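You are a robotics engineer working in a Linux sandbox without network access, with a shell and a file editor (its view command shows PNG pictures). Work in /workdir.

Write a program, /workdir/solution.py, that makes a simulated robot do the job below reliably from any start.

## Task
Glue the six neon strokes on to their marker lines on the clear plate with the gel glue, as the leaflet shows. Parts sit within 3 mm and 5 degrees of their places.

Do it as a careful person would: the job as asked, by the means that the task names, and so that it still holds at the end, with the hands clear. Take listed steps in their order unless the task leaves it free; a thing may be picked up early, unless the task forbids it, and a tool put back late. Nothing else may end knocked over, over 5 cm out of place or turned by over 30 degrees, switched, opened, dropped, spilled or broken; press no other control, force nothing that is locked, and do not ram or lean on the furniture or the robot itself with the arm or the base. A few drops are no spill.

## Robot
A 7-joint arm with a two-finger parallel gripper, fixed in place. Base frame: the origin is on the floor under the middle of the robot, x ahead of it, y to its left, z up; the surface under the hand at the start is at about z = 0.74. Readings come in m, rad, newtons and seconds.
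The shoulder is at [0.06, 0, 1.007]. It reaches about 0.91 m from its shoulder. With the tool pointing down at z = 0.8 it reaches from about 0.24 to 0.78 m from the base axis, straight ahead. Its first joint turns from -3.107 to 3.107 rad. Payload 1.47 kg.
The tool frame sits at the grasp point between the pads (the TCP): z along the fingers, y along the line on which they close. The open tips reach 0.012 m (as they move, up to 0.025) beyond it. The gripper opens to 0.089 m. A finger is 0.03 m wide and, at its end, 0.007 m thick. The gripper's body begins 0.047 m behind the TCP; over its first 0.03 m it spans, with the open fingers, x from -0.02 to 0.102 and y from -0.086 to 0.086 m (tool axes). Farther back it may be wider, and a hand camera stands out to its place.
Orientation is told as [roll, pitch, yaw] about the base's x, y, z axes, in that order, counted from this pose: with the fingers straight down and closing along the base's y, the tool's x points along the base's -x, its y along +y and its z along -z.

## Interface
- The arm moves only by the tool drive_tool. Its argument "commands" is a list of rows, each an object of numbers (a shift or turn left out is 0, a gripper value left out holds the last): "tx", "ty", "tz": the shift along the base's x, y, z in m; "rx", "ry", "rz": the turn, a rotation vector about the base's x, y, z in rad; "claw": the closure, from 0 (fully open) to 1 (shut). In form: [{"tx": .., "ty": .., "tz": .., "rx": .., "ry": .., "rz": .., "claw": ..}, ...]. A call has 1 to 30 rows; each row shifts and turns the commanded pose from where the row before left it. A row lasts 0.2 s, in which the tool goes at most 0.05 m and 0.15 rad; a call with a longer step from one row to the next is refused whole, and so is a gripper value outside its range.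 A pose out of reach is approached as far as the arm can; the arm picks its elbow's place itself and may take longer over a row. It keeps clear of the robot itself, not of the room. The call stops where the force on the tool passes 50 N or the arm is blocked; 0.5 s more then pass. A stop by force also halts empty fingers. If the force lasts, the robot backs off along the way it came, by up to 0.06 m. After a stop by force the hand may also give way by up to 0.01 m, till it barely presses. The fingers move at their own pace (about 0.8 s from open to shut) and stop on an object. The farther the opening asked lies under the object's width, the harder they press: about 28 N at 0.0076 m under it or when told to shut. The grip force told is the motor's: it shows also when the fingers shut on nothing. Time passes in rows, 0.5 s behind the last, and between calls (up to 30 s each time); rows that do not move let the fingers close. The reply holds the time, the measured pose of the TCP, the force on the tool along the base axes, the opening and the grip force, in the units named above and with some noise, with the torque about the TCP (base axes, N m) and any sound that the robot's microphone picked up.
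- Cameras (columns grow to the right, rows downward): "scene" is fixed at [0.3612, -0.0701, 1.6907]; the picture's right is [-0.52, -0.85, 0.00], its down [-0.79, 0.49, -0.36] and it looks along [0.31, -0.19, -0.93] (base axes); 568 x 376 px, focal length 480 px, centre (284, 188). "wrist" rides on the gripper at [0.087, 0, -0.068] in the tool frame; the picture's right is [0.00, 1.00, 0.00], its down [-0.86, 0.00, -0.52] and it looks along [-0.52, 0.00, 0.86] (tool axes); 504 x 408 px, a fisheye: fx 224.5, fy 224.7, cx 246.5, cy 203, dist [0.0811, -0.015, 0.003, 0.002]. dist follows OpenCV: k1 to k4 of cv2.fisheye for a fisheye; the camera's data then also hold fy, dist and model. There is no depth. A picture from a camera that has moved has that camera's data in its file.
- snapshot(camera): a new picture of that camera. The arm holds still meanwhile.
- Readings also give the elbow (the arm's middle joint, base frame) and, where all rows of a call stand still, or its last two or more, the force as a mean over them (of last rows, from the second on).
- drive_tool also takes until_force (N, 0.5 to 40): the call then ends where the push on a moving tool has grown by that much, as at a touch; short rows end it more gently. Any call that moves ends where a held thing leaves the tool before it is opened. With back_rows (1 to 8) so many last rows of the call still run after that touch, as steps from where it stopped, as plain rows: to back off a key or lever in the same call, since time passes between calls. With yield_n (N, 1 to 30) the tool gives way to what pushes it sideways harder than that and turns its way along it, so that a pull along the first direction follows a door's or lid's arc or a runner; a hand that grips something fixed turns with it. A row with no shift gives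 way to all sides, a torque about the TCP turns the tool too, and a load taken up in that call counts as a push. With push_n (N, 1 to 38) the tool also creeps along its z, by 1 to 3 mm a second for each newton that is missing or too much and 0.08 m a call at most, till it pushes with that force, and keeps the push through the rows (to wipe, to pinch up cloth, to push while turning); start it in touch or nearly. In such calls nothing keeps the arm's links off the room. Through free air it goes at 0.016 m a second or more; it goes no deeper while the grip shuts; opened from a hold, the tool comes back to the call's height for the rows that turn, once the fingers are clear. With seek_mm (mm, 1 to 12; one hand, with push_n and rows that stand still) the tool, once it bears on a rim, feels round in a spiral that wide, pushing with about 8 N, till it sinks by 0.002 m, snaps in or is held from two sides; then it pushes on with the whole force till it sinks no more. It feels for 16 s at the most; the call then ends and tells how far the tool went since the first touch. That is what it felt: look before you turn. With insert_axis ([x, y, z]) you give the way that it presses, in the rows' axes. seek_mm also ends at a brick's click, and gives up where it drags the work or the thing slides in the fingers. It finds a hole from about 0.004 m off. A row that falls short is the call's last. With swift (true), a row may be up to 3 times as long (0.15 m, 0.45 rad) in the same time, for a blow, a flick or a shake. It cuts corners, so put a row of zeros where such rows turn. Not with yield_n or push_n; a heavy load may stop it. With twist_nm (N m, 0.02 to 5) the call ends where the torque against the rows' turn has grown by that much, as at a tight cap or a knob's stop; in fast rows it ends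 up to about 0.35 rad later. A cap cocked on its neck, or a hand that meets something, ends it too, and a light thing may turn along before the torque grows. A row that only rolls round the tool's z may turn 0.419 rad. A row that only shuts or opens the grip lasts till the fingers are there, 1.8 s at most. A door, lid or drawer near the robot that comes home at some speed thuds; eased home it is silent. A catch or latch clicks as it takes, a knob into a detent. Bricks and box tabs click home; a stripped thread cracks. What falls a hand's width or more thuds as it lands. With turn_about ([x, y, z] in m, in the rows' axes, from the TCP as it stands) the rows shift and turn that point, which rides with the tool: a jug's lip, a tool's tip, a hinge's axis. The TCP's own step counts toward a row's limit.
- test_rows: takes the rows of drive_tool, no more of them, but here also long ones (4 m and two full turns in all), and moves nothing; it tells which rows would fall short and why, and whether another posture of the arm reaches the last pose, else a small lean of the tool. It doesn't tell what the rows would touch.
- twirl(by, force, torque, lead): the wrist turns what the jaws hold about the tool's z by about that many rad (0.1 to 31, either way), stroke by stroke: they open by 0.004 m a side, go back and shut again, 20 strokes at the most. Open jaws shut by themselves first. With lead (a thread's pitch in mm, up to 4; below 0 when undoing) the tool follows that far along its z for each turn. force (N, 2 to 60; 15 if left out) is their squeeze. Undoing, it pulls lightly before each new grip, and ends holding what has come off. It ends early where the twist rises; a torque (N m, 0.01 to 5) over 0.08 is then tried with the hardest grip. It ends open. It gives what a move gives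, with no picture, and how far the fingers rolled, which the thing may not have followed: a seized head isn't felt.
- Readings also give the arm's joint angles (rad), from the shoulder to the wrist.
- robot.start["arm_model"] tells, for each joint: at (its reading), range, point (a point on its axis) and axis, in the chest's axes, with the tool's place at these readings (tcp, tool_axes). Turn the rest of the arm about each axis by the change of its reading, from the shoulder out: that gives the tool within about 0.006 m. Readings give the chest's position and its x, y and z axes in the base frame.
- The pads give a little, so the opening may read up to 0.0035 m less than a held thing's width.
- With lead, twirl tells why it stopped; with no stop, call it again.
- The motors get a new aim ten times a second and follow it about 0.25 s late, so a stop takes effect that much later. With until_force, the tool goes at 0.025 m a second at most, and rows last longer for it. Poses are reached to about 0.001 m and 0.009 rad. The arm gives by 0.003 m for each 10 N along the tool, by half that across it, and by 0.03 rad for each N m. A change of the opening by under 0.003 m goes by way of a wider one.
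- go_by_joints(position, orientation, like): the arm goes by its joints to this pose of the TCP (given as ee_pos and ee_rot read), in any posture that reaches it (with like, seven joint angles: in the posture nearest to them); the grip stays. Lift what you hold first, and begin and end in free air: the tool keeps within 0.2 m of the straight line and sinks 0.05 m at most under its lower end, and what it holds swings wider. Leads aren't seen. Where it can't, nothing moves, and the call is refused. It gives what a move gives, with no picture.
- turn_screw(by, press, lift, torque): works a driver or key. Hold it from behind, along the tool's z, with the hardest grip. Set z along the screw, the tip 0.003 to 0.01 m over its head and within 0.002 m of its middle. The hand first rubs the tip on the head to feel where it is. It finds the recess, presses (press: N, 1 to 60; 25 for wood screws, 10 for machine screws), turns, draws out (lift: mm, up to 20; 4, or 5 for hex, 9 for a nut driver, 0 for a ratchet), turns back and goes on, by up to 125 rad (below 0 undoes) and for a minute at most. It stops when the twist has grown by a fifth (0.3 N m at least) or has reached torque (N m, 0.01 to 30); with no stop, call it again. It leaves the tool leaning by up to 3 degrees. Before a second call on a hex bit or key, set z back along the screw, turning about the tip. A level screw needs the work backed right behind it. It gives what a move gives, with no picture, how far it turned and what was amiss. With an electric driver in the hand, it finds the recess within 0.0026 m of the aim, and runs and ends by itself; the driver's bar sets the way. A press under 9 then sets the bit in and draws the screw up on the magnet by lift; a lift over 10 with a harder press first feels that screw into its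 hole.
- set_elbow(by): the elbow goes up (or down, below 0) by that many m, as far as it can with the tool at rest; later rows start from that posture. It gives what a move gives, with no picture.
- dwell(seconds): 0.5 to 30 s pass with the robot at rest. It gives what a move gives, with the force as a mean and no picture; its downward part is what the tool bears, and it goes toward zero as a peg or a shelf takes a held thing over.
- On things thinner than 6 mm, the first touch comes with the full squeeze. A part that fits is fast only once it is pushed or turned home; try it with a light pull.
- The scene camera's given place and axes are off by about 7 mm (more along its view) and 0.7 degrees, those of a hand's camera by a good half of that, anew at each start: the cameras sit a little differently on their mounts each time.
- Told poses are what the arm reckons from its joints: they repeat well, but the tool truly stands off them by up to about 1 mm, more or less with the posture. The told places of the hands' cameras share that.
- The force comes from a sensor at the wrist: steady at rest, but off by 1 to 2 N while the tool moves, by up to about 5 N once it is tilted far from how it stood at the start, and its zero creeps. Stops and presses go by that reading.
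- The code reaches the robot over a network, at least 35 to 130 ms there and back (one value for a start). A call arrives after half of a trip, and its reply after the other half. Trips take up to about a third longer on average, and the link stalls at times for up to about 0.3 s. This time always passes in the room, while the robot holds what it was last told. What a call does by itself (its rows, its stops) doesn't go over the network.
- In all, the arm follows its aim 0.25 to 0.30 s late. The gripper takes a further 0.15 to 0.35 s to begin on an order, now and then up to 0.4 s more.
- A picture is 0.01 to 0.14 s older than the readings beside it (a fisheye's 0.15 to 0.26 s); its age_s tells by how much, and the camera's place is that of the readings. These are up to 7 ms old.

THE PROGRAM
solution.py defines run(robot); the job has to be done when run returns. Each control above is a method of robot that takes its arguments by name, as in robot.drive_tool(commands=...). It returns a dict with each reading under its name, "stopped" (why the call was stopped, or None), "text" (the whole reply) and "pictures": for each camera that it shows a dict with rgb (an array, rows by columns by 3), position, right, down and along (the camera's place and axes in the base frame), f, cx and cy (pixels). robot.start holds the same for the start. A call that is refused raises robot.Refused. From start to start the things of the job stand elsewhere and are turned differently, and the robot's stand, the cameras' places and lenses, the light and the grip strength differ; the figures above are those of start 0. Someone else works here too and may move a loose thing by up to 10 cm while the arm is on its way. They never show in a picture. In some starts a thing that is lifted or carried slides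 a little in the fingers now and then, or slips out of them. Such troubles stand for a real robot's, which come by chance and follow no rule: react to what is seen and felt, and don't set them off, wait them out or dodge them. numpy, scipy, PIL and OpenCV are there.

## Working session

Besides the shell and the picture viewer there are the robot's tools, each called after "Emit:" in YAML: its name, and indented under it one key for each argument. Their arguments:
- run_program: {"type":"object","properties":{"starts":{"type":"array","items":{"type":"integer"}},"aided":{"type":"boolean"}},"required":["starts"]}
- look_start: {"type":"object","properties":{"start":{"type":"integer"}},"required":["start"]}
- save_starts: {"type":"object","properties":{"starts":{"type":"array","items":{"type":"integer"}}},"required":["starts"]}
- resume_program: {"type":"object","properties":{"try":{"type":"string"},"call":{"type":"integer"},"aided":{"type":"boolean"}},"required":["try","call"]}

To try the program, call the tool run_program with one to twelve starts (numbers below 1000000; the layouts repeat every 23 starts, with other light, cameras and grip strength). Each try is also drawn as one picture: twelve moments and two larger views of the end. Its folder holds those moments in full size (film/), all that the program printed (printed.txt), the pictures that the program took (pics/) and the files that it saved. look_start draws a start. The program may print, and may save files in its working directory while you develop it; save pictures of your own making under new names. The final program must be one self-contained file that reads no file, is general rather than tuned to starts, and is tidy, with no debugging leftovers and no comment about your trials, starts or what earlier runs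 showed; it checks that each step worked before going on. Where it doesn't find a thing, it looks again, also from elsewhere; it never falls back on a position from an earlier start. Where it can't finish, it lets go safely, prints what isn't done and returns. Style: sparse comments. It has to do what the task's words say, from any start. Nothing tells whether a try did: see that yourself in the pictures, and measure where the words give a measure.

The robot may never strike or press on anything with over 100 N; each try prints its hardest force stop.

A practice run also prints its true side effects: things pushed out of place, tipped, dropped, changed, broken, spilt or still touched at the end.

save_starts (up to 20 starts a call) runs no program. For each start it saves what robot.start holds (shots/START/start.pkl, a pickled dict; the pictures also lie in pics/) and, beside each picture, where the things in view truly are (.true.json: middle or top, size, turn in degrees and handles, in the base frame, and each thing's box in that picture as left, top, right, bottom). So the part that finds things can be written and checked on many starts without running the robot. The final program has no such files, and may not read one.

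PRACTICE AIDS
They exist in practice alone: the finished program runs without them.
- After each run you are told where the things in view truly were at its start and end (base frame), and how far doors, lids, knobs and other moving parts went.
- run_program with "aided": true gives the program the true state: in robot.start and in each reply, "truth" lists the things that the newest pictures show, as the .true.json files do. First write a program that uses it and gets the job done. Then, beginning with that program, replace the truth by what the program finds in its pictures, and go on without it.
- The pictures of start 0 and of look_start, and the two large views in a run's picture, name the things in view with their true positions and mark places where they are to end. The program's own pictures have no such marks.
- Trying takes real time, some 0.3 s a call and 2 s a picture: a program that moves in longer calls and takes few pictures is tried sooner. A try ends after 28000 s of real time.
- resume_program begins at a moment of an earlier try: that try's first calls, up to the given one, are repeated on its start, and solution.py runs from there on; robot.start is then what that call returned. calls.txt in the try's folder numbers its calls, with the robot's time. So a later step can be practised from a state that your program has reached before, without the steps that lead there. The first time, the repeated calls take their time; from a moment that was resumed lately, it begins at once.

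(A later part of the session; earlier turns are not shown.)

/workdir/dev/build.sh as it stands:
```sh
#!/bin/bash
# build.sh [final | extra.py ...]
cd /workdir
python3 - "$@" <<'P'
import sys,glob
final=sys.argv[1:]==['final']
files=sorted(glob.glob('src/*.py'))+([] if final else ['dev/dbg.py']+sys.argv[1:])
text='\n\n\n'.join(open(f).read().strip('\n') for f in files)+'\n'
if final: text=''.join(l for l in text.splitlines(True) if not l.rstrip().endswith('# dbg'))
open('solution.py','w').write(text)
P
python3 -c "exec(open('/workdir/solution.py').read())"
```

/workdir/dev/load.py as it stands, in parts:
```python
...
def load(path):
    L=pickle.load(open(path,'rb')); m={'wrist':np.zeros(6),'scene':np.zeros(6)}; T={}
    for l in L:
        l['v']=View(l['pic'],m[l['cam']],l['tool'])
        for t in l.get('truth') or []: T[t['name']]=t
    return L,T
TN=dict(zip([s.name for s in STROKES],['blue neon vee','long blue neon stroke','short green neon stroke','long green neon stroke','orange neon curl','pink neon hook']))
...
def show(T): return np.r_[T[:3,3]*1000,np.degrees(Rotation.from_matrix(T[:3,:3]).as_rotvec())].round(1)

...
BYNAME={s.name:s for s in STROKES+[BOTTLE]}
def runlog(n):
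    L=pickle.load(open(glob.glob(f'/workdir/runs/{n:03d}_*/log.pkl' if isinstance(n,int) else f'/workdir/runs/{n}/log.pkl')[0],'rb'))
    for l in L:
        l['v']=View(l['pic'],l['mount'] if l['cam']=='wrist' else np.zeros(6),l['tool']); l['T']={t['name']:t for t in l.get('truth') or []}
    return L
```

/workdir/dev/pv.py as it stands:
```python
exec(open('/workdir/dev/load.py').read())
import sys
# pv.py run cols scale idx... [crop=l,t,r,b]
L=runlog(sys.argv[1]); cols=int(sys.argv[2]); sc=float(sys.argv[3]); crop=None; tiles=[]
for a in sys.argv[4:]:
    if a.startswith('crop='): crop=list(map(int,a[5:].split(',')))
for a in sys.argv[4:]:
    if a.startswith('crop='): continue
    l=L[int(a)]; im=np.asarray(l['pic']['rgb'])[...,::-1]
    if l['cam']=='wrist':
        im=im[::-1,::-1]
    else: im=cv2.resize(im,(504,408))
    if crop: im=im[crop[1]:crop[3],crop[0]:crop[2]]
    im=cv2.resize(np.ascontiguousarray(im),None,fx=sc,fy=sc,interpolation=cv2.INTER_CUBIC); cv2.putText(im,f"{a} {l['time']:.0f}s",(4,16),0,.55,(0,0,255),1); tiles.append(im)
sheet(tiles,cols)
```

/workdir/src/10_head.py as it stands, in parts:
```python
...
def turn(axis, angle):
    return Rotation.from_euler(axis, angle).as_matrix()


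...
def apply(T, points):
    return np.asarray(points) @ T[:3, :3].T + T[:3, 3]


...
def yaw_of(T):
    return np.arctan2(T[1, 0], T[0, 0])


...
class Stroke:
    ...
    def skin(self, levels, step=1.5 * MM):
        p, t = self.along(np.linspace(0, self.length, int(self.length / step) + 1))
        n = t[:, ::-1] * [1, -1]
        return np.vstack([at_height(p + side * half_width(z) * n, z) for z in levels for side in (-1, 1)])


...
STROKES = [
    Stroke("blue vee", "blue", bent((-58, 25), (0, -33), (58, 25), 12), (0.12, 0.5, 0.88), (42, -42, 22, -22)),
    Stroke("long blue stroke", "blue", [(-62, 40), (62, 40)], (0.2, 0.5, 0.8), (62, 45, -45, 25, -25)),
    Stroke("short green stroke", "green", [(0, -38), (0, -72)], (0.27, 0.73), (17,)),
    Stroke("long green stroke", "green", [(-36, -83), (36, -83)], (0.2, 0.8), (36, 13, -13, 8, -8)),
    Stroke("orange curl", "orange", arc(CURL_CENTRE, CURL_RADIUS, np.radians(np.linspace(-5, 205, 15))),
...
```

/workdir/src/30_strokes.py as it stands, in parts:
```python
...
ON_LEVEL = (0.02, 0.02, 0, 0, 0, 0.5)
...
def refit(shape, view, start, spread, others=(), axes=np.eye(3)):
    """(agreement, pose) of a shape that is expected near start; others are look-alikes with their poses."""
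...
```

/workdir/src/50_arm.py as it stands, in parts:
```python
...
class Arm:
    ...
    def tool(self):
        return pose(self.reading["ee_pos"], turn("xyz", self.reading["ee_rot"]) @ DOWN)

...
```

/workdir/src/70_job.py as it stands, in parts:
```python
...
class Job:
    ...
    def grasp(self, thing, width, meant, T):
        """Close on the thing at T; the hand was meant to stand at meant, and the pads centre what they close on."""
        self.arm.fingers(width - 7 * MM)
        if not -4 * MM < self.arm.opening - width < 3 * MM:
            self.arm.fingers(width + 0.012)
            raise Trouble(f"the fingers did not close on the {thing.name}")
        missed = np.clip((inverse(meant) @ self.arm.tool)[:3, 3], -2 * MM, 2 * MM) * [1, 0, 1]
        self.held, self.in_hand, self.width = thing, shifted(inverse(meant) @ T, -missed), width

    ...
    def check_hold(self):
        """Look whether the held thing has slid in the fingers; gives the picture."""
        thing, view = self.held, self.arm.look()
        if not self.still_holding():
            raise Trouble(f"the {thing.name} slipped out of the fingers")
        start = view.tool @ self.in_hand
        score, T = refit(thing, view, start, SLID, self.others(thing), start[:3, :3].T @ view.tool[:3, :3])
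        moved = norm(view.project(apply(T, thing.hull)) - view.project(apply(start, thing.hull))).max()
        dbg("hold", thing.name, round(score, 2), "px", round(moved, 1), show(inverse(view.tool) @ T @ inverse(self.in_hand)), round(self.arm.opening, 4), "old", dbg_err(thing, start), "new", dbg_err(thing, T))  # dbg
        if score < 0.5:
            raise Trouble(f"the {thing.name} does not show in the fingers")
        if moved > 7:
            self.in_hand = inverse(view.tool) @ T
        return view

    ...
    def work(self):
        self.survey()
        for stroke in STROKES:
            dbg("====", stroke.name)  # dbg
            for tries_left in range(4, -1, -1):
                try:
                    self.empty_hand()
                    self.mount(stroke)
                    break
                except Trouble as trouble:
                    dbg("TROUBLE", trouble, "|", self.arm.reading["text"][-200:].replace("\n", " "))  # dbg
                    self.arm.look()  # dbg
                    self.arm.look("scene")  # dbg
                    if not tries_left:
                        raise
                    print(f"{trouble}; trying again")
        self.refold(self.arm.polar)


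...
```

```bash
cd /workdir; python3 - <<'E'
exec(open('/workdir/dev/load.py').read())
for r,ks in (('021_start4',(24,25,26,28)),('021_start11',(11,12,14))):
    L=runlog(r)
    for k in ks: print(r,k,round(L[k]['time'],1),show(L[k]['tool'])[:3],L[k]['T'].get('gel glue bottle'))
E
sed -n '/TROUBLE/{p;q};p' runs/021_start4/out.txt | tail -1 >/dev/null; grep -B7 -m1 "held thing" runs/021_start4/out.txt | cut -c1-180; grep -B3 -m1 "held thing" runs/021_start11/out.txt | cut -c1-180; grep -E "glue bottle|returned|sought|dot " runs/021_start8/out.txt | sed 's/  */ /g' | cut -c1-170 | head -32
```

```text
021_start4 24 160.9 [608.  -42.3 860.3] {'name': 'gel glue bottle', 'centre': [0.61, -0.042, 0.825], 'size': [0.026, 0.026, 0.097], 'yaw': -68.0, 'tilt': 0, 'foot_top_z': [0.777, 0.874]}
021_start4 25 170.3 [609.5 -78.3 880.9] {'name': 'gel glue bottle', 'centre': [0.611, -0.078, 0.844], 'size': [0.026, 0.026, 0.097], 'yaw': -71.0, 'tilt': 0, 'foot_top_z': [0.795, 0.892]}
021_start4 26 173.1 [ 683.4 -275.9  895.9] {'name': 'gel glue bottle', 'centre': [0.722, -0.08, 0.753], 'size': [0.026, 0.026, 0.097], 'yaw': -124.0, 'tilt': 90, 'foot_top_z': [0.735, 0.771]}
021_start4 28 179.0 [406.7 113.2 828.8] {'name': 'gel glue bottle', 'centre': [0.722, -0.08, 0.753], 'size': [0.026, 0.026, 0.097], 'yaw': -124.0, 'tilt': 90, 'foot_top_z': [0.735, 0.771]}
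021_start11 11 60.6 [ 711.1 -321.8  890.6] {'name': 'gel glue bottle', 'centre': [0.735, -0.325, 0.8], 'size': [0.026, 0.026, 0.097], 'yaw': -90.0, 'tilt': 0, 'foot_top_z': [0.752, 0.849]}
021_start11 12 69.0 [629.8 -85.1 860. ] {'name': 'gel glue bottle', 'centre': [0.697, -0.225, 0.76], 'size': [0.026, 0.026, 0.097], 'yaw': -83.0, 'tilt': 90, 'foot_top_z': [0.746, 0.774]}
021_start11 14 75.5 [649.4  77.5 828.5] {'name': 'gel glue bottle', 'centre': [0.697, -0.224, 0.76], 'size': [0.026, 0.026, 0.097], 'yaw': -83.0, 'tilt': 90, 'foot_top_z': [0.745, 0.775]}
 160.9 p24 hold glue bottle 0.95 px 1.0 [-0.1  0.8  0.4  0.3 -0.6 -0.9] 0.0255 old err [-1.8 -0.4 -0. ] tilt 0 new err [-1.3  0.2 -0.3] tilt 0
 160.9 p24 plate 70 [-0.6  0.9 -0.1]
 163.3 p24 dot [ 0.5 -0.9  2.6] [-0.8, -0.1, 0.5]
 166.0 p24 dot [-0.8 -0.5  2.6] [-0.7, -0.3, 0.6]
 168.7 p24 dot [0.3 0.1 2.6] [-0.8, -0.2, 0.6]
 170.3 p25 hold glue bottle 0.85 px 4.0 [ 1.7  0.8  2.   0.2 -0.3 -0.6] 0.0255 old err [-1.5 -0.3  1.6] tilt 0 new err [-2.2  0.1 -0.9] tilt 0
 170.3 p25 dots seen 3 of 3
 173.1 p25 TROUBLE the arm did not get there (stopped in row 7: the held thing left the tool; the commanded pose is now the measured one) | st position: [0.0, 0.0001, 1.007] chest 
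  54.3 p10 over blue vee 0.97 [ 1.8 -0.2 -0.1] err [-1.9  0.2 -0.8] -0 tilt 0 cost 0.0
  60.6 p11 holder 0.96 [-0.1  0.6] err [-1.   0.1 -0.3] tilt 0
  64.9 p11 gripped [ 0.4  0.2  0.5 -0.2  0.4  0.1] [-0.4, -0.3, 0.2]
  69.0 p11 TROUBLE the arm did not get there (stopped in row 9: the held thing left the tool; the commanded pose is now the measured one) |  position: [-0.0, 0.0001, 1.0069] chest 
 71.3 p12 hold glue bottle 0.94 px 2.3 [ 0.7 -0.7 -1.1 0.1 -1.4 -0.2] 0.0255 old err [-1.2 0.4 -1.2] tilt 0 new err [-1.7 -0.2 -0.4] tilt 0
 74.2 p12 dot [ 1.2 0.7 -0.2] [0.3, 0.5, 2.2]
 77.5 p12 dot [0.7 0.7 2.2] [0.0, 0.4, 1.5]
 80.4 p12 dot [-0.3 -1.1 2.3] [0.8, 0.4, 1.8]
 82.3 p13 hold glue bottle 0.67 px 9.3 [ 9. -1. -1. -0.1 -5.6 0.3] 0.0255 old err [ 3.7 -2.2 2.1] tilt 10 new err [-1.2 -0.4 -0.3] tilt 10
 84.9 p14 hold glue bottle 0.74 px 5.1 [ 4.2 0.4 -1.4 0.2 -6. -0.3] 0.0255 old err [-1.1 -0.6 -0.2] tilt 5 new err [-1.3 -0.1 -0.7] tilt 5
 89.7 p14 returned [0.7 0. 1.5] [-0.1, 0.6, 1.3]
 162.8 p20 hold glue bottle 0.95 px 2.1 [ 1.2 -0.9 0.3 0. -1.8 -0.1] 0.0255 old err [-1.3 1.5 0.2] tilt 0 new err [-1.7 0.6 -0.6] tilt 0
 165.6 p20 dot [0.7 0.2 1.1] [0.1, 0.8, 2.2]
 168.5 p20 dot [ 0.1 -0.9 1. ] [0.2, 0.4, 1.5]
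 171.5 p20 dot [ 1. -0.5 1.1] [0.5, 0.6, 1.8]
 173.1 p21 hold glue bottle 0.94 px 2.2 [ 0.8 -1. 0. 0.1 -1.4 -0.2] 0.0255 old err [-0.9 0.7 -0. ] tilt 0 new err [-1.3 -0.3 -0.3] tilt 0
 176.3 p22 hold glue bottle 0.94 px 1.5 [ 0.1 -0.7 0.8 0. -0.7 -0. ] 0.0255 old err [-1.3 0.4 0.7] tilt 0 new err [-1.3 -0.6 -0.1] tilt 0
 179.6 p22 returned [0.5 0.5 1.2] [0.6, 0.6, 2.0]
 248.9 p28 hold glue bottle 0.94 px 2.7 [ 0.3 -0.8 -0.9 -0. -1.5 0.1] 0.0255 old err [-0.3 0.3 -0.9] tilt 1 new err [-0.4 -0.5 -0.2] tilt 1
 251.9 p28 dot [-0.3 -0.3 -0.4] [1.0, 0.8, 2.0]
 254.8 p28 dot [ 0.1 -0.9 -0.4] [0.7, 0.7, 1.9]
 256.3 p29 hold glue bottle 0.93 px 2.3 [ 0.7 -1. -0.8 -0. -1.5 0.1] 0.0255 old err [-0.2 0.3 -0.9] tilt 0 new err [-0.8 -0.5 -0.4] tilt 0
 259.0 p30 hold glue bottle 0.86 px 3.4 [ 1.9 -0.6 1.3 0.1 -1.4 -0.3] 0.0255 old err [-0.5 0.6 1.6] tilt 0 new err [-1.3 0.3 -0.3] tilt 0
 262.2 p30 returned [ 0.8 -0.5 20.7] [0.7, 0.9, 1.9]
 279.5 p30 sought [ 2.4 -2.5 20.9] None
 283.0 p33 hold glue bottle 0.0 px 35.5 [19.7 -1.2 3.4 -0.1 -1.6 0.2] 0.0255 old err [ 1.7 -0.8 19.8] tilt 3 new err [-10.8 9.1 9.1] tilt 3
 283.0 p33 TROUBLE the glue bottle does not show in the fingers | 576] elbow: [0.272, -0.126, 1.174] joints allow a turn about the tool's z of: [6.283, -0.524] chest posi
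 285.5 p36 hold glue bottle 0.01 px 35.4 [19.7 -1.2 3.4 -0.1 -1.6 0.2] 0.0255 old err [ 0.7 -0.8 19.7] tilt 3 new err [-11.7 9. 9. ] tilt 3
 285.5 p36 TROUBLE the glue bottle does not show in the fingers | 6] elbow: [0.272, -0.1259, 1.1729] joints allow a turn about the tool's z of: [6.283, -0.524] chest posi
 288.0 p39 hold glue bottle 0.0 px 35.3 [19.5 -1.3 3.4 -0.1 -1.5 0.1] 0.0255 old err [ 1.7 -0.8 19.7] tilt 3 new err [-10.7 9. 9. ] tilt 3
 288.0 p39 TROUBLE the glue bottle does not show in the fingers | 6] elbow: [0.272, -0.1259, 1.1729] joints allow a turn about the tool's z of: [6.283, -0.524] chest posi
 290.6 p42 hold glue bottle 0.02 px 35.3 [19.6 -1.3 3.4 -0.1 -1.6 0.2] 0.0255 old err [ 1.7 -0.8 19.7] tilt 3 new err [-10.7 9. 9.1] tilt 3
 290.6 p42 TROUBLE the glue bottle does not show in the fingers | 6] elbow: [0.272, -0.1259, 1.1729] joints allow a turn about the tool's z of: [6.283, -0.524] chest posi
```

```bash
cd /workdir/runs; grep -rhoE "gripper_force[^,]{0,10}|grip[ =:]+[0-9.]+" 00[3-9]*/printed.txt 01[0-2]*/printed.txt | sort | uniq -c | sort -rn | head -12; head -30 007_start0/printed.txt | cut -c1-220; cat ../dev/base.py | head -50
```

```text
      2 gripper_force: 0.1
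      1 gripper_force: 5.0
      1 gripper_force: 4.9
      1 gripper_force: 27.7
      1 gripper_force: 0.2
      1 gripper_force'
go [ 0.65 -0.28  0.85] -> [0.65, -0.2803, 0.8508] [-0.002, -0.002, 0.002] [-0.1, 0.0, 0.2] 0.0888 0.0 None 2.6
go [ 0.67 -0.28  0.8 ] -> [0.6701, -0.2801, 0.7997] [0.0, 0.0, 0.002] [-0.1, -0.1, -0.3] 0.0888 0.1 None 5.0
go [ 0.62 -0.28  0.8 ] -> [0.62, -0.2805, 0.7988] [0.0, 0.0, -0.005] [-0.2, -0.2, 0.3] 0.0888 0.0 None 8.0
go [ 0.6409 -0.2585  0.83  ] -> [0.6412, -0.2592, 0.8303] [0.004, 0.003, 0.803] [0.2, -0.1, 0.1] 0.0888 0.1 None 11.2
go [ 0.6188 -0.24    0.8   ] -> [0.6186, -0.2395, 0.8006] [-0.003, 0.002, 1.602] [0.2, 0.0, 0.3] 0.0888 0.0 None 14.3
go [ 0.5979 -0.2597  0.84  ] -> [0.5978, -0.2594, 0.8403] [0.0, -0.003, 2.395] [0.2, -0.2, 0.3] 0.0888 0.1 None 17.3
go [ 0.59   -0.2788  0.8   ] -> [0.5903, -0.2783, 0.8002] [0.003, 0.002, 3.1] [-0.2, 0.0, 0.4] 0.0888 0.1 None 20.4
go [ 0.5982 -0.3006  0.83  ] -> [0.5982, -0.3005, 0.83] [-0.004, -0.004, -2.382] [0.2, -0.2, 0.2] 0.0888 0.1 None 23.4
go [ 0.6195 -0.32    0.8   ] -> [0.6195, -0.32, 0.8005] [-0.002, 0.002, -1.585] [-0.1, 0.0, 0.3] 0.0888 0.0 None 26.5
go [ 0.6195 -0.32    0.88  ] -> [0.6191, -0.3201, 0.8792] [0.0, 0.002, -1.585] [0.1, 0.2, -0.7] 0.0888 0.0 None 28.8
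go [ 0.6 -0.2  0.9] -> [0.6009, -0.2001, 0.9001] [-0.002, 0.0, 2.396] [0.1, -0.3, 0.8] 0.0888 0.0 None 34.0
go [ 0.5374 -0.0403  0.785 ] -> [0.5372, -0.0403, 0.7844] [0.005, 0.0, 0.943] [0.4, 0.0, 0.2] 0.0888 0.0 None 36.9
go [ 0.555 -0.016  0.785] -> [0.5548, -0.0162, 0.786] [-0.004, -0.002, 2.52] [-0.1, -0.1, 0.5] 0.0888 0.0 None 41.1
go [0.5726 0.0083 0.785 ] -> [0.5731, 0.0075, 0.7847] [0.002, 0.002, -2.203] [0.2, 0.0, 0.1] 0.0888 0.1 None 45.4
go [ 0.632 -0.115  0.785] -> [0.632, -0.1133, 0.7847] [-0.002, -0.003, -2.016] [0.0, 0.7, 0.6] 0.0888 0.1 None 48.0
go [ 0.632 -0.115  0.785] -> [0.6316, -0.116, 0.785] [0.002, -0.003, 2.681] [-0.1, 0.1, 0.0] 0.0888 0.1 None 52.3
go [ 0.632 -0.115  0.785] -> [0.6317, -0.1141, 0.7849] [-0.007, 0.001, 1.119] [0.3, -0.1, 0.4] 0.0888 0.0 None 57.3
go [ 0.709 -0.112  0.785] -> [0.7095, -0.1112, 0.7847] [0.005, 0.0, 0.702] [-0.1, 0.2, 0.2] 0.0888 0.1 None 60.0
go [ 0.709 -0.112  0.785] -> [0.7077, -0.1131, 0.7846] [0.0, 0.002, 1.996] [-0.6, -0.4, 0.1] 0.0888 0.2 None 63.9
go [ 0.709 -0.112  0.785] -> [0.71, -0.1116, 0.7852] [0.002, 0.0, -2.782] [0.2, -0.2, 0.1] 0.0888 0.0 None 68.0
go [ 0.709 -0.112  0.785] -> [0.708, -0.1115, 0.7852] [-0.003, 0.002, -1.279] [0.1, 0.1, 0.3] 0.0888 0.0 None 72.0
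go [ 0.751 -0.003  0.785] -> [0.7512, -0.0051, 0.7851] [0.002, -0.003, -1.286] [0.2, 0.4, 0.1] 0.0888 0.1 None 75.3
go [ 0.751 -0.003  0.785] -> [0.7511, -0.0028, 0.7848] [0.0, 0.004, -2.784] [-0.1, 0.4, 0.2] 0.0888 0.1 None 79.4
go [ 0.751 -0.003  0.785] -> [0.751, -0.0029, 0.7852] [-0.004, 0.0, 1.993] [-0.2, -0.2, 0.1] 0.0888 0.1 None 83.7
go [ 0.751 -0.003  0.785] -> [0.7514, -0.003, 0.7854] [0.002, -0.002, 0.705] [-0.2, 0.0, 0.1] 0.0888 0.0 None 87.8
go [ 0.6 -0.2  0.9] -> [0.5996, -0.1986, 0.8992] [0.004, -0.004, 0.708] [0.0, 0.3, 0.5] 0.0888 0.1 None 91.1
go [ 0.518 -0.435  0.785] -> [0.5182, -0.434, 0.7854] [-0.004, 0.005, 0.295] [-0.1, 0.1, 0.5] 0.0888 0.1 None 93.9
go [ 0.518 -0.435  0.785] -> [0.5184, -0.4351, 0.7852] [0.0, -0.004, 1.883] [0.3, 0.0, 0.2] 0.0888 0.0 None 98.2
go [ 0.518 -0.435  0.785] -> [0.5181, -0.435, 0.7853] [0.002, 0.002, -2.886] [0.1, 0.4, 0.3] 0.0888 0.2 None 102.2
go [ 0.518 -0.435  0.785] -> [0.5189, -0.4348, 0.7857] [-0.002, 0.002, -1.284] [0.1, 0.1, 0.1] 0.0888 0.0 None 106.6
import numpy as np, cv2, pickle
from scipy.spatial.transform import Rotation as Rot
R0=np.diag([-1.,1,-1])
def rot_of(r): return Rot.from_euler('xyz',r['ee_rot']).as_matrix()@R0
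def tool(yaw=0,pitch=0):
    return Rot.from_euler('z',yaw).as_matrix()@Rot.from_euler('y',pitch).as_matrix()@R0
class A:
    def __init__(s,robot):
        s.r=robot; s.last=robot.start; s.n=0; s.log=[]
    @property
    def p(s): return np.array(s.last['ee_pos'])
    @property
    def R(s): return rot_of(s.last)
    def drive(s,rows,**k):
        s.last=s.r.drive_tool(commands=rows,**k); return s.last
    def go(s,p,R=None,step=0.04,claw=None,**k):
        R=s.R if R is None else R
        d=np.array(p)-s.p; w=Rot.from_matrix(R@s.R.T).as_rotvec()
        n=int(max(1,np.ceil(np.linalg.norm(d)/step),np.ceil(np.linalg.norm(w)/0.14)))
        row=dict(zip(['tx','ty','tz','rx','ry','rz'],map(float,np.r_[d,w]/n)))
        if claw is not None: row['claw']=claw
        while n>0:
            s.drive([row]*min(n,30),**k); n-=30
        print('go',np.round(p,4),'->',s.last['ee_pos'],s.last['ee_rot'],s.last['wrist_force'],s.last['opening'],s.last['gripper_force'],s.last['stopped'],s.last['time_s'])
        return s.last
    def snap(s,cam='wrist',tag=''):
        r=s.r.snapshot(camera=cam); 
        s.log.append(dict(tag=tag,cam=cam,pic=r['pictures'][cam],pos=r.get('ee_pos'),rot=r.get('ee_rot'),truth=r.get('truth'),opening=r.get('opening')))
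        pickle.dump(s.log,open('log.pkl','wb'))
        return r
```

```bash
cd /workdir; python3 dev/pv.py 021_start4 2 1.4 25 26 27 30; cp /tmp/a.png /tmp/b.png; python3 dev/pv.py 021_start8 4 1.2 12 13 30 33 crop=90,40,414,408; python3 -c "
import cv2,numpy as np
a=cv2.imread('/tmp/a.png');b=cv2.imread('/tmp/b.png');b=cv2.resize(b,(a.shape[1],int(b.shape[0]*a.shape[1]/b.shape[1]*.8)));cv2.imwrite('/tmp/a.png',np.vstack([a,b]))"
```

```text
(no output)
```

View /tmp/a.png

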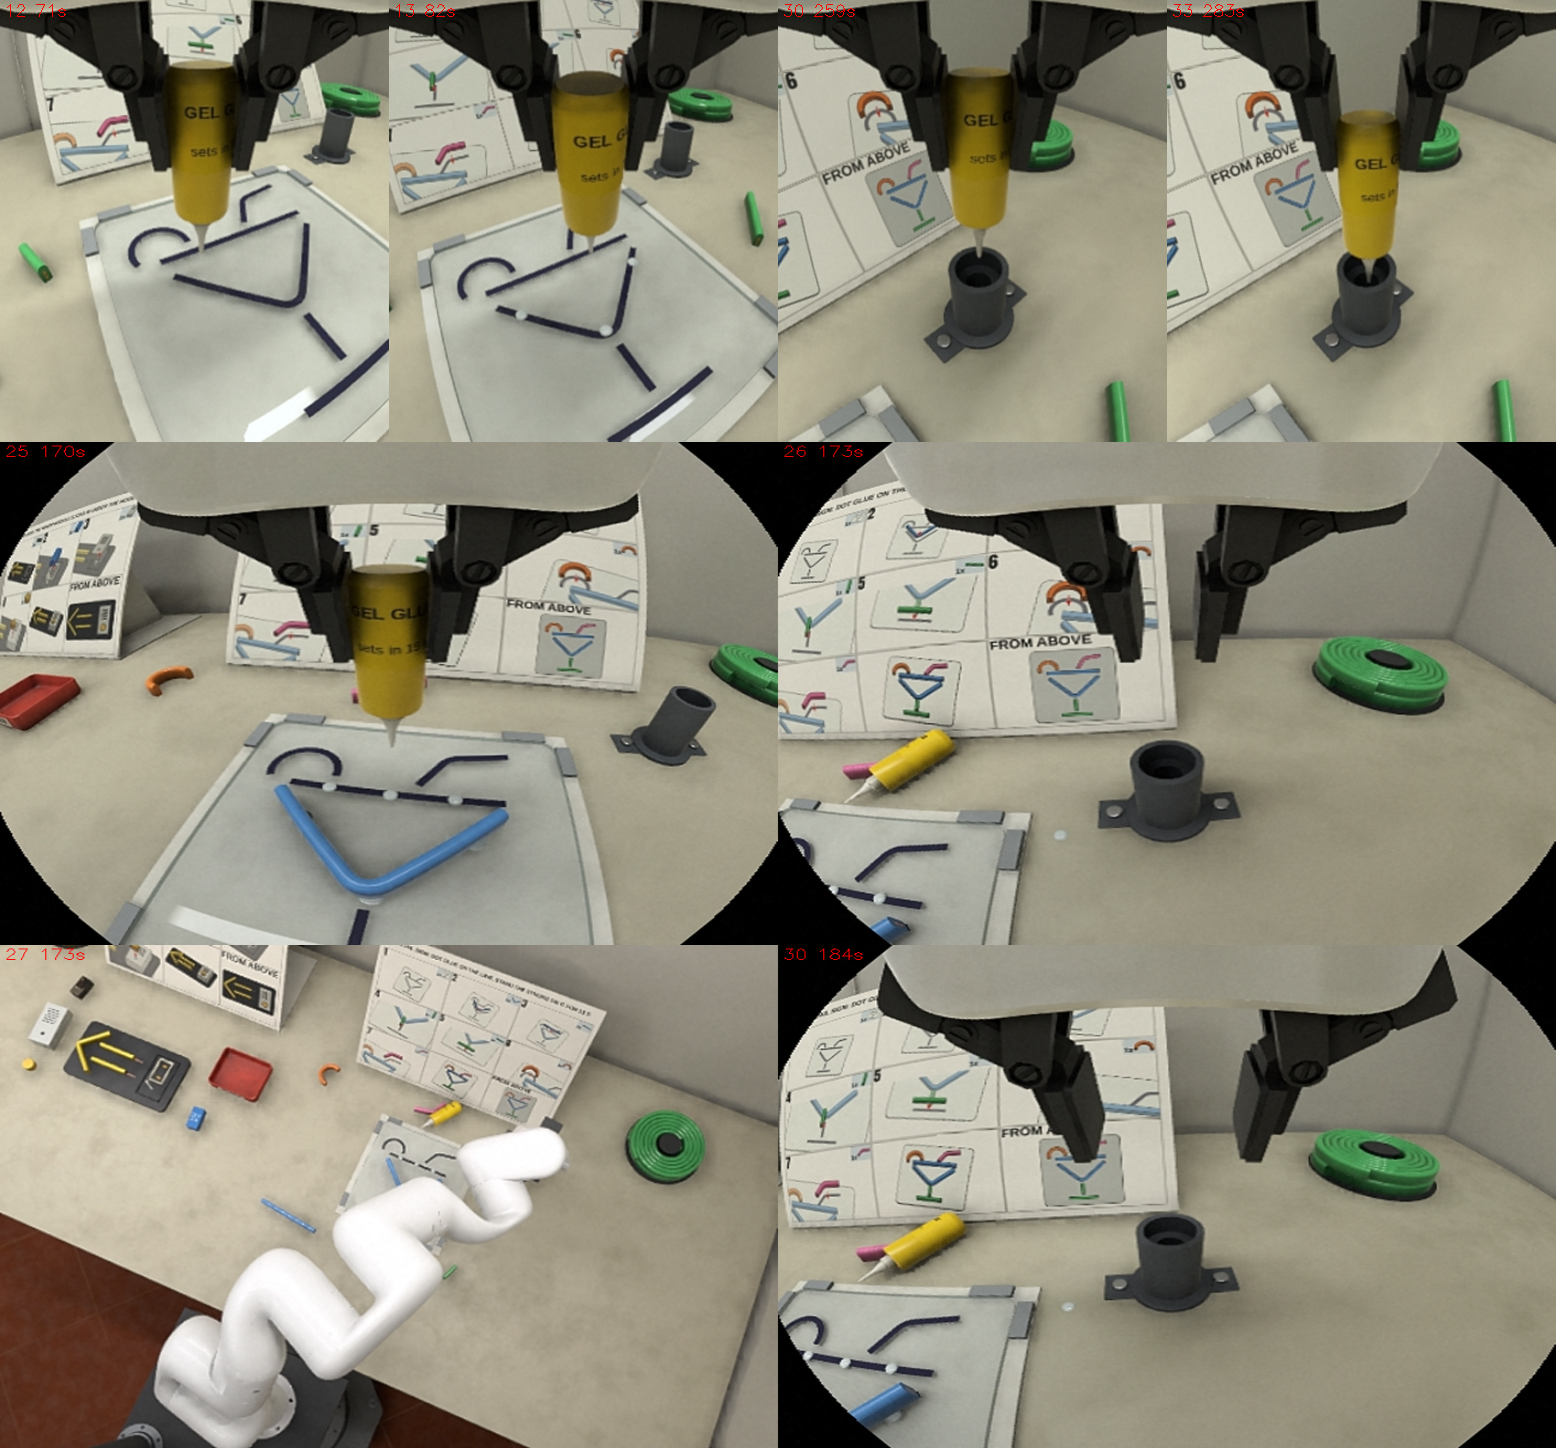

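```bash
cd /workdir/runs; grep -hE "^go|claw|grip" 008_start0/printed.txt 009_start0/printed.txt 010_start0/printed.txt 006_start0/printed.txt| awk '{print}' | grep -vE " 0.0888 " | sed 's/.*\] //' | cut -c1-40 | awk '{print $1,$2}' | sort | uniq -c | sort -k2 | head -50; grep -n "claw" ../dev/exp_bond*.py | head -12 | cut -c1-200
```

```text
      1 0.0256 10.4
      1 0.0256 15.9
      1 0.0256 22.1
      1 0.0256 27.2
      1 0.0256 27.4
      3 0.0256 27.5
      1 0.0256 27.6
      1 0.0256 27.8
      1 0.0256 4.9
      1 0.0256 5.0
      2 0.0256 5.1
      3 0.0256 5.2
      4 0.0256 5.3
      1 0.0256 5.4
      2 0.0256 5.5
      4 0.0256 5.6
      2 0.0256 5.7
      1 0.0256 5.8
      3 0.0256 5.9
      2 0.0528 0.0
      2 0.0528 0.1
      1 gripper_force: 27.7
```

```bash
cd /workdir; sed -i 's/self.arm.fingers(width - 7 \* MM)/self.arm.fingers(0.0)/' src/70_job.py; sed -i 's/round(self.arm.opening, 4), "old"/round(self.arm.opening, 4), self.arm.reading["gripper_force"], "old"/' src/70_job.py; sed -i 's/for tries_left in range(4, -1, -1)/for tries_left in range(2, -1, -1)/' src/70_job.py; dev/build.sh
```

```text
(no output)
```

Emit:
run_program:
  starts: [4,8,11,12,13,15]
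  aided: true

```text
start 4: the program ran to its end; ended at 103 s after 85 calls; force stops 0; side effects: cocktail bowl is still touched; picture: runs/022_start4/film.png
truly, at the start (base frame, m): blue neon vee middle [0.64, 0.157, 0.748], turned -96.0 degrees; long blue neon stroke middle [0.408, 0.112, 0.748], turned -98.0 degrees; short green neon stroke middle [0.431, -0.224, 0.748], turned 68.0 degrees; long green neon stroke middle [0.405, -0.057, 0.748], turned 64.0 degrees; orange neon curl middle [0.723, 0.171, 0.748], turned -25.0 degrees; pink neon hook middle [0.736, -0.055, 0.748], turned 91.0 degrees; marked clear plate middle [0.57, -0.08, 0.745], turned -90.0 degrees; gel glue bottle middle [0.685, -0.275, 0.8], turned -90.0 degrees
truly, at the end (base frame, m): blue neon vee middle [0.587, 0.136, 0.768], turned -86.0 degrees; long blue neon stroke middle [0.408, 0.112, 0.748], turned -98.0 degrees; short green neon stroke middle [0.431, -0.224, 0.748], turned 68.0 degrees; long green neon stroke middle [0.405, -0.057, 0.748], turned 64.0 degrees; orange neon curl middle [0.723, 0.171, 0.748], turned -25.0 degrees; pink neon hook middle [0.736, -0.055, 0.748], turned 91.0 degrees; scrap tray middle [0.645, 0.335, 0.752], turned -90.0 degrees; new module middle [0.52, 0.375, 0.749], turned -84.0 degrees; marked clear plate middle [0.57, -0.08, 0.745], turned -90.0 degrees; cocktail sign leaflet middle [0.869, -0.08, 0.873], turned -90.0 degrees; arrow sign board middle [0.57, 0.565, 0.763], turned -90.0 degrees; gel glue bottle middle [0.685, -0.275, 0.8], turned -88.0 degrees
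the blue vee does not show in the fingers; trying again
the blue vee does not show in the fingers; trying again
not done: the blue vee does not show in the fingers

start 8: the program ran to its end; ended at 645 s after 390 calls; force stops 0; side effects: none; picture: runs/022_start8/film.png
truly, at the start (base frame, m): blue neon vee middle [0.623, 0.117, 0.748], turned 107.0 degrees; long blue neon stroke middle [0.507, 0.149, 0.748], turned 120.0 degrees; short green neon stroke middle [0.696, 0.02, 0.748], turned 118.0 degrees; long green neon stroke middle [0.61, -0.318, 0.748], turned 130.0 degrees; orange neon curl middle [0.775, 0.124, 0.748], turned 85.0 degrees; pink neon hook middle [0.526, -0.319, 0.748], turned -35.0 degrees; new module middle [0.57, 0.325, 0.749], turned -84.0 degrees
truly, at the end (base frame, m): blue neon vee middle [0.616, -0.131, 0.755], turned -90.0 degrees; long blue neon stroke middle [0.66, -0.131, 0.756], turned 90.0 degrees; short green neon stroke middle [0.566, -0.13, 0.756], turned 90.0 degrees; long green neon stroke middle [0.535, -0.131, 0.755], turned 90.0 degrees; orange neon curl middle [0.68, -0.072, 0.756], turned -92.0 degrees; pink neon hook middle [0.688, -0.17, 0.756], turned -90.0 degrees; marked clear plate middle [0.62, -0.13, 0.745], turned -90.0 degrees; gel glue bottle middle [0.735, -0.324, 0.8], turned -90.0 degrees
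the arm did not get there (out of reach); trying again

start 11: the program ran to its end; ended at 162 s after 112 calls; force stops 0; side effects: gel glue is still touched; picture: runs/022_start11/film.png
truly, at the start (base frame, m): blue neon vee middle [0.623, 0.076, 0.748], turned 177.0 degrees; long blue neon stroke middle [0.391, -0.084, 0.748], turned 133.0 degrees; short green neon stroke middle [0.565, -0.36, 0.748], turned 75.0 degrees; long green neon stroke middle [0.462, -0.282, 0.748], turned 33.0 degrees; orange neon curl middle [0.751, 0.152, 0.748], turned 84.0 degrees; pink neon hook middle [0.654, -0.275, 0.748], turned -178.0 degrees; gel glue bottle middle [0.735, -0.325, 0.8], turned -90.0 degrees; marked clear plate middle [0.62, -0.13, 0.745], turned -90.0 degrees
truly, at the end (base frame, m): blue neon vee middle [0.619, -0.13, 0.756], turned -90.0 degrees; long blue neon stroke middle [0.391, -0.084, 0.748], turned 133.0 degrees; short green neon stroke middle [0.565, -0.36, 0.748], turned 75.0 degrees; orange neon curl middle [0.751, 0.152, 0.748], turned 84.0 degrees; pink neon hook middle [0.654, -0.275, 0.748], turned -178.0 degrees; gel glue bottle middle [0.744, -0.356, 0.843], turned -108.0 degrees; cocktail sign leaflet middle [0.873, -0.212, 0.873], turned -89.0 degrees; marked clear plate middle [0.621, -0.13, 0.745], turned -90.0 degrees; green neon reel middle [0.895, -0.575, 0.758], turned -84.0 degrees
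the glue bottle does not show in the fingers; trying again
the glue bottle does not show in the fingers; trying again
not done: the glue bottle does not show in the fingers

start 12: the program ran to its end; ended at 554 s after 359 calls; force stops 0; side effects: none; picture: runs/022_start12/film.png
truly, at the start (base frame, m): blue neon vee middle [0.683, 0.136, 0.748], turned 75.0 degrees; long blue neon stroke middle [0.461, -0.125, 0.748], turned -56.0 degrees; short green neon stroke middle [0.463, -0.198, 0.748], turned -91.0 degrees; long green neon stroke middle [0.682, -0.431, 0.748], turned -176.0 degrees; orange neon curl middle [0.497, 0.078, 0.748], turned 51.0 degrees; pink neon hook middle [0.591, -0.409, 0.748], turned -142.0 degrees; marked clear plate middle [0.67, -0.13, 0.745], turned -90.0 degrees; new module middle [0.62, 0.325, 0.749], turned -84.0 degrees
truly, at the end (base frame, m): blue neon vee middle [0.668, -0.13, 0.755], turned -90.0 degrees; long blue neon stroke middle [0.712, -0.129, 0.755], turned -90.0 degrees; short green neon stroke middle [0.615, -0.128, 0.755], turned -90.0 degrees; long green neon stroke middle [0.589, -0.129, 0.755], turned -90.0 degrees; orange neon curl middle [0.73, -0.07, 0.755], turned -90.0 degrees; pink neon hook middle [0.739, -0.168, 0.756], turned -90.0 degrees; marked clear plate middle [0.67, -0.13, 0.745], turned -90.0 degrees; gel glue bottle middle [0.785, -0.325, 0.8], turned -87.0 degrees

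start 13: the program ran to its end; ended at 615 s after 390 calls; force stops 0; side effects: none; picture: runs/022_start13/film.png
truly, at the start (base frame, m): blue neon vee middle [0.502, 0.131, 0.748], turned -166.0 degrees; long blue neon stroke middle [0.334, -0.067, 0.748], turned 22.0 degrees; short green neon stroke middle [0.727, -0.283, 0.748], turned -148.0 degrees; long green neon stroke middle [0.499, -0.398, 0.748], turned 27.0 degrees; orange neon curl middle [0.59, -0.015, 0.748], turned -38.0 degrees; pink neon hook middle [0.371, -0.22, 0.748], turned -85.0 degrees; new module middle [0.52, 0.275, 0.749], turned -84.0 degrees; scrap tray middle [0.645, 0.235, 0.752], turned -90.0 degrees
truly, at the end (base frame, m): blue neon vee middle [0.57, -0.176, 0.755], turned -90.0 degrees; long blue neon stroke middle [0.611, -0.179, 0.756], turned 90.0 degrees; short green neon stroke middle [0.517, -0.179, 0.755], turned -90.0 degrees; long green neon stroke middle [0.488, -0.18, 0.756], turned 90.0 degrees; orange neon curl middle [0.628, -0.121, 0.755], turned -90.0 degrees; pink neon hook middle [0.639, -0.216, 0.755], turned -90.0 degrees; marked clear plate middle [0.57, -0.18, 0.745], turned -90.0 degrees; gel glue bottle middle [0.685, -0.373, 0.8], turned -85.0 degrees; cocktail sign leaflet middle [0.869, -0.18, 0.873], turned -90.0 degrees
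the arm did not get there (out of reach); trying again

start 15: the program ran to its end; ended at 625 s after 451 calls; force stops 0; side effects: cocktail lemon is still touched; picture: runs/022_start15/film.png
truly, at the start (base frame, m): blue neon vee middle [0.58, 0.011, 0.748], turned -151.0 degrees; long blue neon stroke middle [0.472, -0.031, 0.748], turned 89.0 degrees; short green neon stroke middle [0.387, -0.46, 0.748], turned 60.0 degrees; long green neon stroke middle [0.424, -0.327, 0.748], turned -54.0 degrees; orange neon curl middle [0.71, -0.057, 0.748], turned -55.0 degrees; pink neon hook middle [0.589, -0.487, 0.748], turned 115.0 degrees; marked clear plate middle [0.57, -0.23, 0.745], turned -90.0 degrees
truly, at the end (base frame, m): blue neon vee middle [0.569, -0.23, 0.755], turned -90.0 degrees; long blue neon stroke middle [0.609, -0.231, 0.756], turned 90.0 degrees; short green neon stroke middle [0.515, -0.231, 0.756], turned 90.0 degrees; long green neon stroke middle [0.486, -0.23, 0.755], turned 90.0 degrees; orange neon curl middle [0.63, -0.173, 0.798], turned -91.0 degrees; pink neon hook middle [0.589, -0.487, 0.748], turned 115.0 degrees; marked clear plate middle [0.571, -0.23, 0.745], turned -90.0 degrees; cocktail sign leaflet middle [0.867, -0.238, 0.873], turned -89.0 degrees; gel glue bottle middle [0.684, -0.425, 0.8], turned -91.0 degrees; scrap tray middle [0.645, 0.185, 0.752], turned -90.0 degrees
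the fingers did not close on the long green stroke; trying again
the glue is too old; trying again
the orange curl does not show in the fingers; trying again
the orange curl does not show in the fingers; trying again
not done: the orange curl did not stick
```

```bash
cd /workdir; python3 dev/sum.py 22
```

```text
# 022_start4
  level 0.7464 0.7451
    !  76.2 p13 hold glue bottle 0.82 px 2.7 [ 0.9 1. 2.2 0.4 -0.9 -1. ] 0.0255 28.2 old err [-3. 0.1 1.8] tilt 0 new err [-2.5 0.7 -0.6] tilt 0
    !  97.0 p16 hold blue vee 0.39 px 8.9 [ 5.8 0.9 -4. -0.2 -2.8 1.2] 0.0084 27.4 old err [-3.1 -5. 20.5] -3 tilt 31 new err [-7.7 -7.7 23.7] -4 tilt 31
    !  97.0 p16 TROUBLE the blue vee does not show in the fingers 
    !  100.5 p19 hold blue vee 0.41 px 6.9 [ 5.7 0.9 -4.3 -0.1 -2.9 0.4] 0.008 27.8 old err [-3.4 -4.5 19.3] -4 tilt 30 new err [-7.6 -7.1 22.7] -4 tilt 30
    !  100.5 p19 TROUBLE the blue vee does not show in the fingers 
    !  102.7 p22 hold blue vee 0.27 px 7.7 [ 6.8 1. -4.4 -0.3 -5.4 0.6] 0.008 27.8 old err [-3.4 -4.9 19.4] -4 tilt 30 new err [-7.7 -7.4 22.1] -5 tilt 30
    !  102.7 p22 TROUBLE the blue vee does not show in the fingers 
  blue vee   
# 022_start8
  level 0.7464 0.7461
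    !  120.6 p17 stands 0.56 [ 0. -2.3 0. ] err [-0.3 0.8 -0.6] 0 tilt 0
  blue vee    sought age 43.5 off [-0.1 -1.9 0.4] TRUE [-3. -1. 0.] 0.0 tilt 0 pull 2.31
  long blue   age 35.4 off [ 0.4 0.4 -0.1] TRUE [ 0. -1. 1.] 180.0 tilt 0 pull 2.36
    !  282.9 p30 TROUBLE the arm did not get there (out of reach) 
    !  307.5 p35 hold glue bottle 0.82 px 7.7 [ 3.6 -0.3 3. 0.1 -0.8 -0.2] 0.0255 28.1 old err [-0.5 -0.1 4.2] tilt 0 new err [-2.2 -0.6 0. ] tilt 0
    !  314.0 p36 hold glue bottle 0.78 px 5.1 [ 2.7 0.4 2.3 0. -1.2 -0. ] 0.0255 27.4 old err [-2. -0.9 3.6] tilt 1 new err [-2.9 -0.6 0.4] tilt 1
    !  316.5 p37 hold glue bottle 0.78 px 7.5 [ 4.5 0.2 3. 0.1 -2. -0.3] 0.0255 27.7 old err [-2.2 -0.6 5.7] tilt 1 new err [-3.9 -0.3 1.2] tilt 1
  short gree  sought age 31.9 off [ 0.2 1.5 -0.4] TRUE [1. 1. 1.] 180.0 tilt 1 pull 2.01
  long green  sought age 38.9 off [-0. 2.8 0. ] TRUE [-2. -1. 0.] 180.0 tilt 1 pull 2.31
  orange cur  age 35.6 off [-1.2 1.1 0.8] TRUE [-0.4 0. 1. ] -2.0 tilt 3 pull 2.39
    !  617.0 p64 stands 0.61 [ 1. -2.3 1.4] err [-2.8 1. -1.6] 1 tilt 0
  pink hook   sought age 35.4 off [ 1. -2.3 1.4] TRUE [ 0. -2.4 1. ] 0.0 tilt 0 pull 2.19
# 022_start11
  level 0.7462 0.7456
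  blue vee    sought age 41.1 off [ 1.5 -1.6 -0.2] TRUE [1. 0. 1.] 0.0 tilt 0 pull 2.25
    !  155.2 p20 hold glue bottle 0.01 px 53.9 [30.7 -2.8 0.3 -0.6 -3.5 1.5] 0.0269 27.2 old err [-19.9 25.9 16.4] tilt 46 new err [-44.1 35.5 4.4] tilt 46
    !  155.2 p20 TROUBLE the glue bottle does not show in the fingers 
    !  159.1 p23 hold glue bottle 0.03 px 54.9 [31.7 -3. -0.5 -0.6 -4. 1.5] 0.0269 28.2 old err [-11.3 30.5 16.9] tilt 47 new err [-32.4 47.2 5.2] tilt 47
    !  159.1 p23 TROUBLE the glue bottle does not show in the fingers 
    !  161.6 p26 hold glue bottle 0.03 px 54.8 [31.7 -3.2 -0.5 -0.6 -4.1 1.6] 0.0269 27.8 old err [-11.3 30.8 16.9] tilt 47 new err [-32.4 47.3 5.2] tilt 47
    !  161.6 p26 TROUBLE the glue bottle does not show in the fingers 
  long blue  
# 022_start12
  level 0.7465 0.7459
    !  106.9 p16 hold blue vee 0.94 px 7.3 [-2.6 0.3 -1.4 0.2 -1.3 0.4] 0.0082 28.2 old err [ 0.1 -0.3 -0. ] -0 tilt 1 new err [2. 2.1 1. ] -1 tilt 1
    !  111.2 p17 stands 0.61 [-0. 0.2 0.3] err [ 1.9 1.9 -0.5] 0 tilt 0
  blue vee    age 36.1 off [-0.3 0.9 0.4] TRUE [0. 0. 0.] 0.0 tilt 0 pull 2.46
  long blue   age 31.0 off [ 0.3 0.8 -0.2] TRUE [1. 1. 0.] 0.0 tilt 0 pull 2.44
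  short gree  age 29.2 off [ 1.7 -0.3 -0.3] TRUE [0. 2. 0.] 0.0 tilt 1 pull 2.29
  long green  sought age 40.6 off [-0.3 0.8 -0.2] TRUE [2. 0. 0.] 0.0 tilt 0 pull 2.19
    !  436.2 p48 hold orange curl 0.53 px 3.9 [ 1.8 1.2 -2.7 0. -1.7 -0.1] 0.0495 27.8 old err [ 0.7 0.3 -0.7] 0 tilt 1 new err [-0.8 1.2 2.1] 0 tilt 1
  orange cur  age 33.9 off [-2.5 0.8 3.3] TRUE [-0.4 2. 0. ] 0.0 tilt 0 pull 2.45
  pink hook   age 32.3 off [1.8 0.4 1.1] TRUE [ 1. -0.4 1. ] 0.0 tilt 1 pull 2.74
# 022_start13
  level 0.7466 0.747
  blue vee    sought age 42.4 off [-2.9 1.6 -0.4] TRUE [2. 3. 0.] 0.0 tilt 0 pull 2.36
  long blue   sought age 41.0 off [-0. 0.3 -0.4] TRUE [1. 1. 1.] 180.0 tilt 1 pull 2.46
    !  289.7 p30 TROUBLE the arm did not get there (out of reach) 
    !  320.4 p36 dots seen 1 of 2
  short gree  sought age 30.5 off [-1. 1.2 -0.6] TRUE [2. 1. 0.] 0.0 tilt 0 pull 6.8
  long green  age 34.1 off [-1.3 1.4 -0.3] TRUE [1. 0. 1.] 180.0 tilt 2 pull 6.8
    !  504.9 p55 hold orange curl 0.55 px 4.5 [ 4.2 1.3 -2.2 0. -1.7 -0.1] 0.0496 27.7 old err [ 2.8 -0.4 -0.5] -0 tilt 0 new err [-1. 0.1 1.8] -0 tilt 0
  orange cur  age 27.4 off [-1.8 -0.4 4.5] TRUE [-1.4 1. 0. ] 0.0 tilt 0 pull 5.59
  pink hook   age 26.1 off [-0.4 0.6 0.5] TRUE [1. 1.6 0. ] 0.0 tilt 1 pull 4.87
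# 022_start15
  level 0.7462 0.7456
    !  112.7 p17 stands 0.72 [ 0.8 -1.3 -0.3] err [-2.6 -2.3 -0.8] -0 tilt 0
  blue vee    age 37.6 off [ 0.7 -1.5 -0.3] TRUE [0. 1. 0.] 0.0 tilt 0 pull 2.15
  long blue   age 32.7 off [1.5 1.9 0.1] TRUE [-1. 0. 1.] 180.0 tilt 1 pull 2.38
  short gree  age 29.5 off [ 0.8 -4.3 1. ] TRUE [-1. -1. 1.] 180.0 tilt 2 pull 2.28
    !  339.4 p39 TROUBLE the fingers did not close on the long green stroke 
    !  343.7 p42 over long green stroke 0.0 [0. 0. 0.] err [-58.4 73.2 -0.8] 0 tilt 0 cost 0.5
    !  374.4 p49 TROUBLE the glue is too old 
  long green  age 61.3 age 28.3 off [-0.3 -1.7 -0.7] TRUE [-2. 0. 0.] 180.0 tilt 0 pull 2.25
    !  510.2 p68 hold orange curl 0.48 px 2.2 [ 3.6 -0.4 -2.6 -0. -2.4 -0.1] 0.0495 27.6 old err [-1.3 -0.5 -0.3] -0 tilt 0 new err [-4. -1.4 2.4] -0 tilt 0
    !  510.2 p68 TROUBLE the orange curl does not show in the fingers 
    !  513.4 p71 hold orange curl 0.52 px 2.5 [ 3.7 -0.5 -2.6 -0.1 -2.1 -0.2] 0.0495 27.9 old err [-1.2 -0.2 -1. ] -0 tilt 0 new err [-4.1 -1.2 1.7] -0 tilt 0
    !  529.3 p74 hold orange curl 0.49 px 2.5 [ 2.9 -0.3 -2.7 -0.1 -2.2 0. ] 0.0495 28.2 old err [-1.4 -0.9 -0.9] -0 tilt 0 new err [-3.5 -1.6 1.9] -0 tilt 0
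    !  529.3 p74 TROUBLE the orange curl does not show in the fingers 
    !  532.4 p77 hold orange curl 0.54 px 2.6 [ 2.3 -0.2 -2.3 -0.2 -2.2 0.2] 0.0495 27.3 old err [-2.1 -0.4 -1. ] -0 tilt 0 new err [-3.6 -0.9 1.4] -0 tilt 0
    !  597.1 p85 hold orange curl 0.51 px 2.7 [ 2.6 -0.1 -3.1 -0.1 -1.7 0.1] 0.0495 27.4 old err [-1.8 -0.9 -1.8] 1 tilt 1 new err [-3.8 -1.3 1.3] 1 tilt 1
    !  624.2 p86 TROUBLE the orange curl did not stick 
  orange cur  age 35.2 off [0.2 0. 1.4] TRUE [-0.4 -1. 0. ] -1.0 tilt 0 pull 0.36
```

```bash
cd /workdir; cat > dev/t21.py <<'E'
exec(open('/workdir/dev/load.py').read())
import os,collections
def centre(s,T):
    k=s.skin([0.0])[:,:2]; return apply(T,np.r_[(k.min(0)+k.max(0))/2,.008])
R=collections.defaultdict(list)
for d in sorted(glob.glob('runs/02[12]_*')):
    L=runlog(os.path.basename(d))
    for line in open(d+'/out.txt'):
        w=line.split()
        if len(w)<4 or w[2] not in('over','hold','stands'): continue
        l=L[int(w[1][1:])]; v=l['v']
        if w[2]=='stands': s=cur
        else:
            s=[s for s in STROKES if s.name in line]
            if not s: continue
            s=cur=s[0]
        t=l['T'].get(TN[s.name])
        if not t or t['tilt']>2: continue
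        others=[(BYNAME[n],T) for n,T in l['strokes'].items() if n!=s.name]
        if w[2]=='hold': S=v.tool@l['in_hand']; ax=S[:3,:3].T@v.tool[:3,:3]; sc,T=refit(s,v,S,(.005,.002,0,0,0,.03),others,ax); 
        else: S=l['strokes'][s.name]; sc,T=refit(s,v,S,ON_LEVEL,others)
        if sc<.4: continue
        a=yaw_of(v.tool); f=lambda X:(turn('z',-a)@(centre(s,X)-t['centre']))[:2]*1000
        R[w[2],s.name].append(np.r_[f(T),f(S),sc,os.path.basename(d).split('start')[1]].astype(float))
for k in sorted(R):
    a=np.array(R[k]); print(k,len(a),'fit mean',a[:,:2].mean(0),'sd',a[:,:2].std(0),'max',np.abs(a[:,:2]).max(0),'| prior',a[:,2:4].mean(0),a[:,2:4].std(0),'score',a[:,4].min().round(2),np.median(a[:,4]).round(2))
for kind in ('over','hold','stands'):
    a=np.vstack([R[k] for k in R if k[0]==kind]); print(kind,{int(n):a[a[:,5]==n,:2].mean(0).round(1).tolist() for n in set(a[:,5])})
E
python3 dev/t21.py
```

```text
Traceback (most recent call last):
  File "/workdir/dev/t21.py", line 24, in <module>
    R[w[2],s.name].append(np.r_[f(T),f(S),sc,os.path.basename(d).split('start')[1]].astype(float))
                          ~~~~~^^^^^^^^^^^^^^^^^^^^^^^^^^^^^^^^^^^^^^^^^^^^^^^^^^^^
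ValueError: special directives must be the first entry.
```

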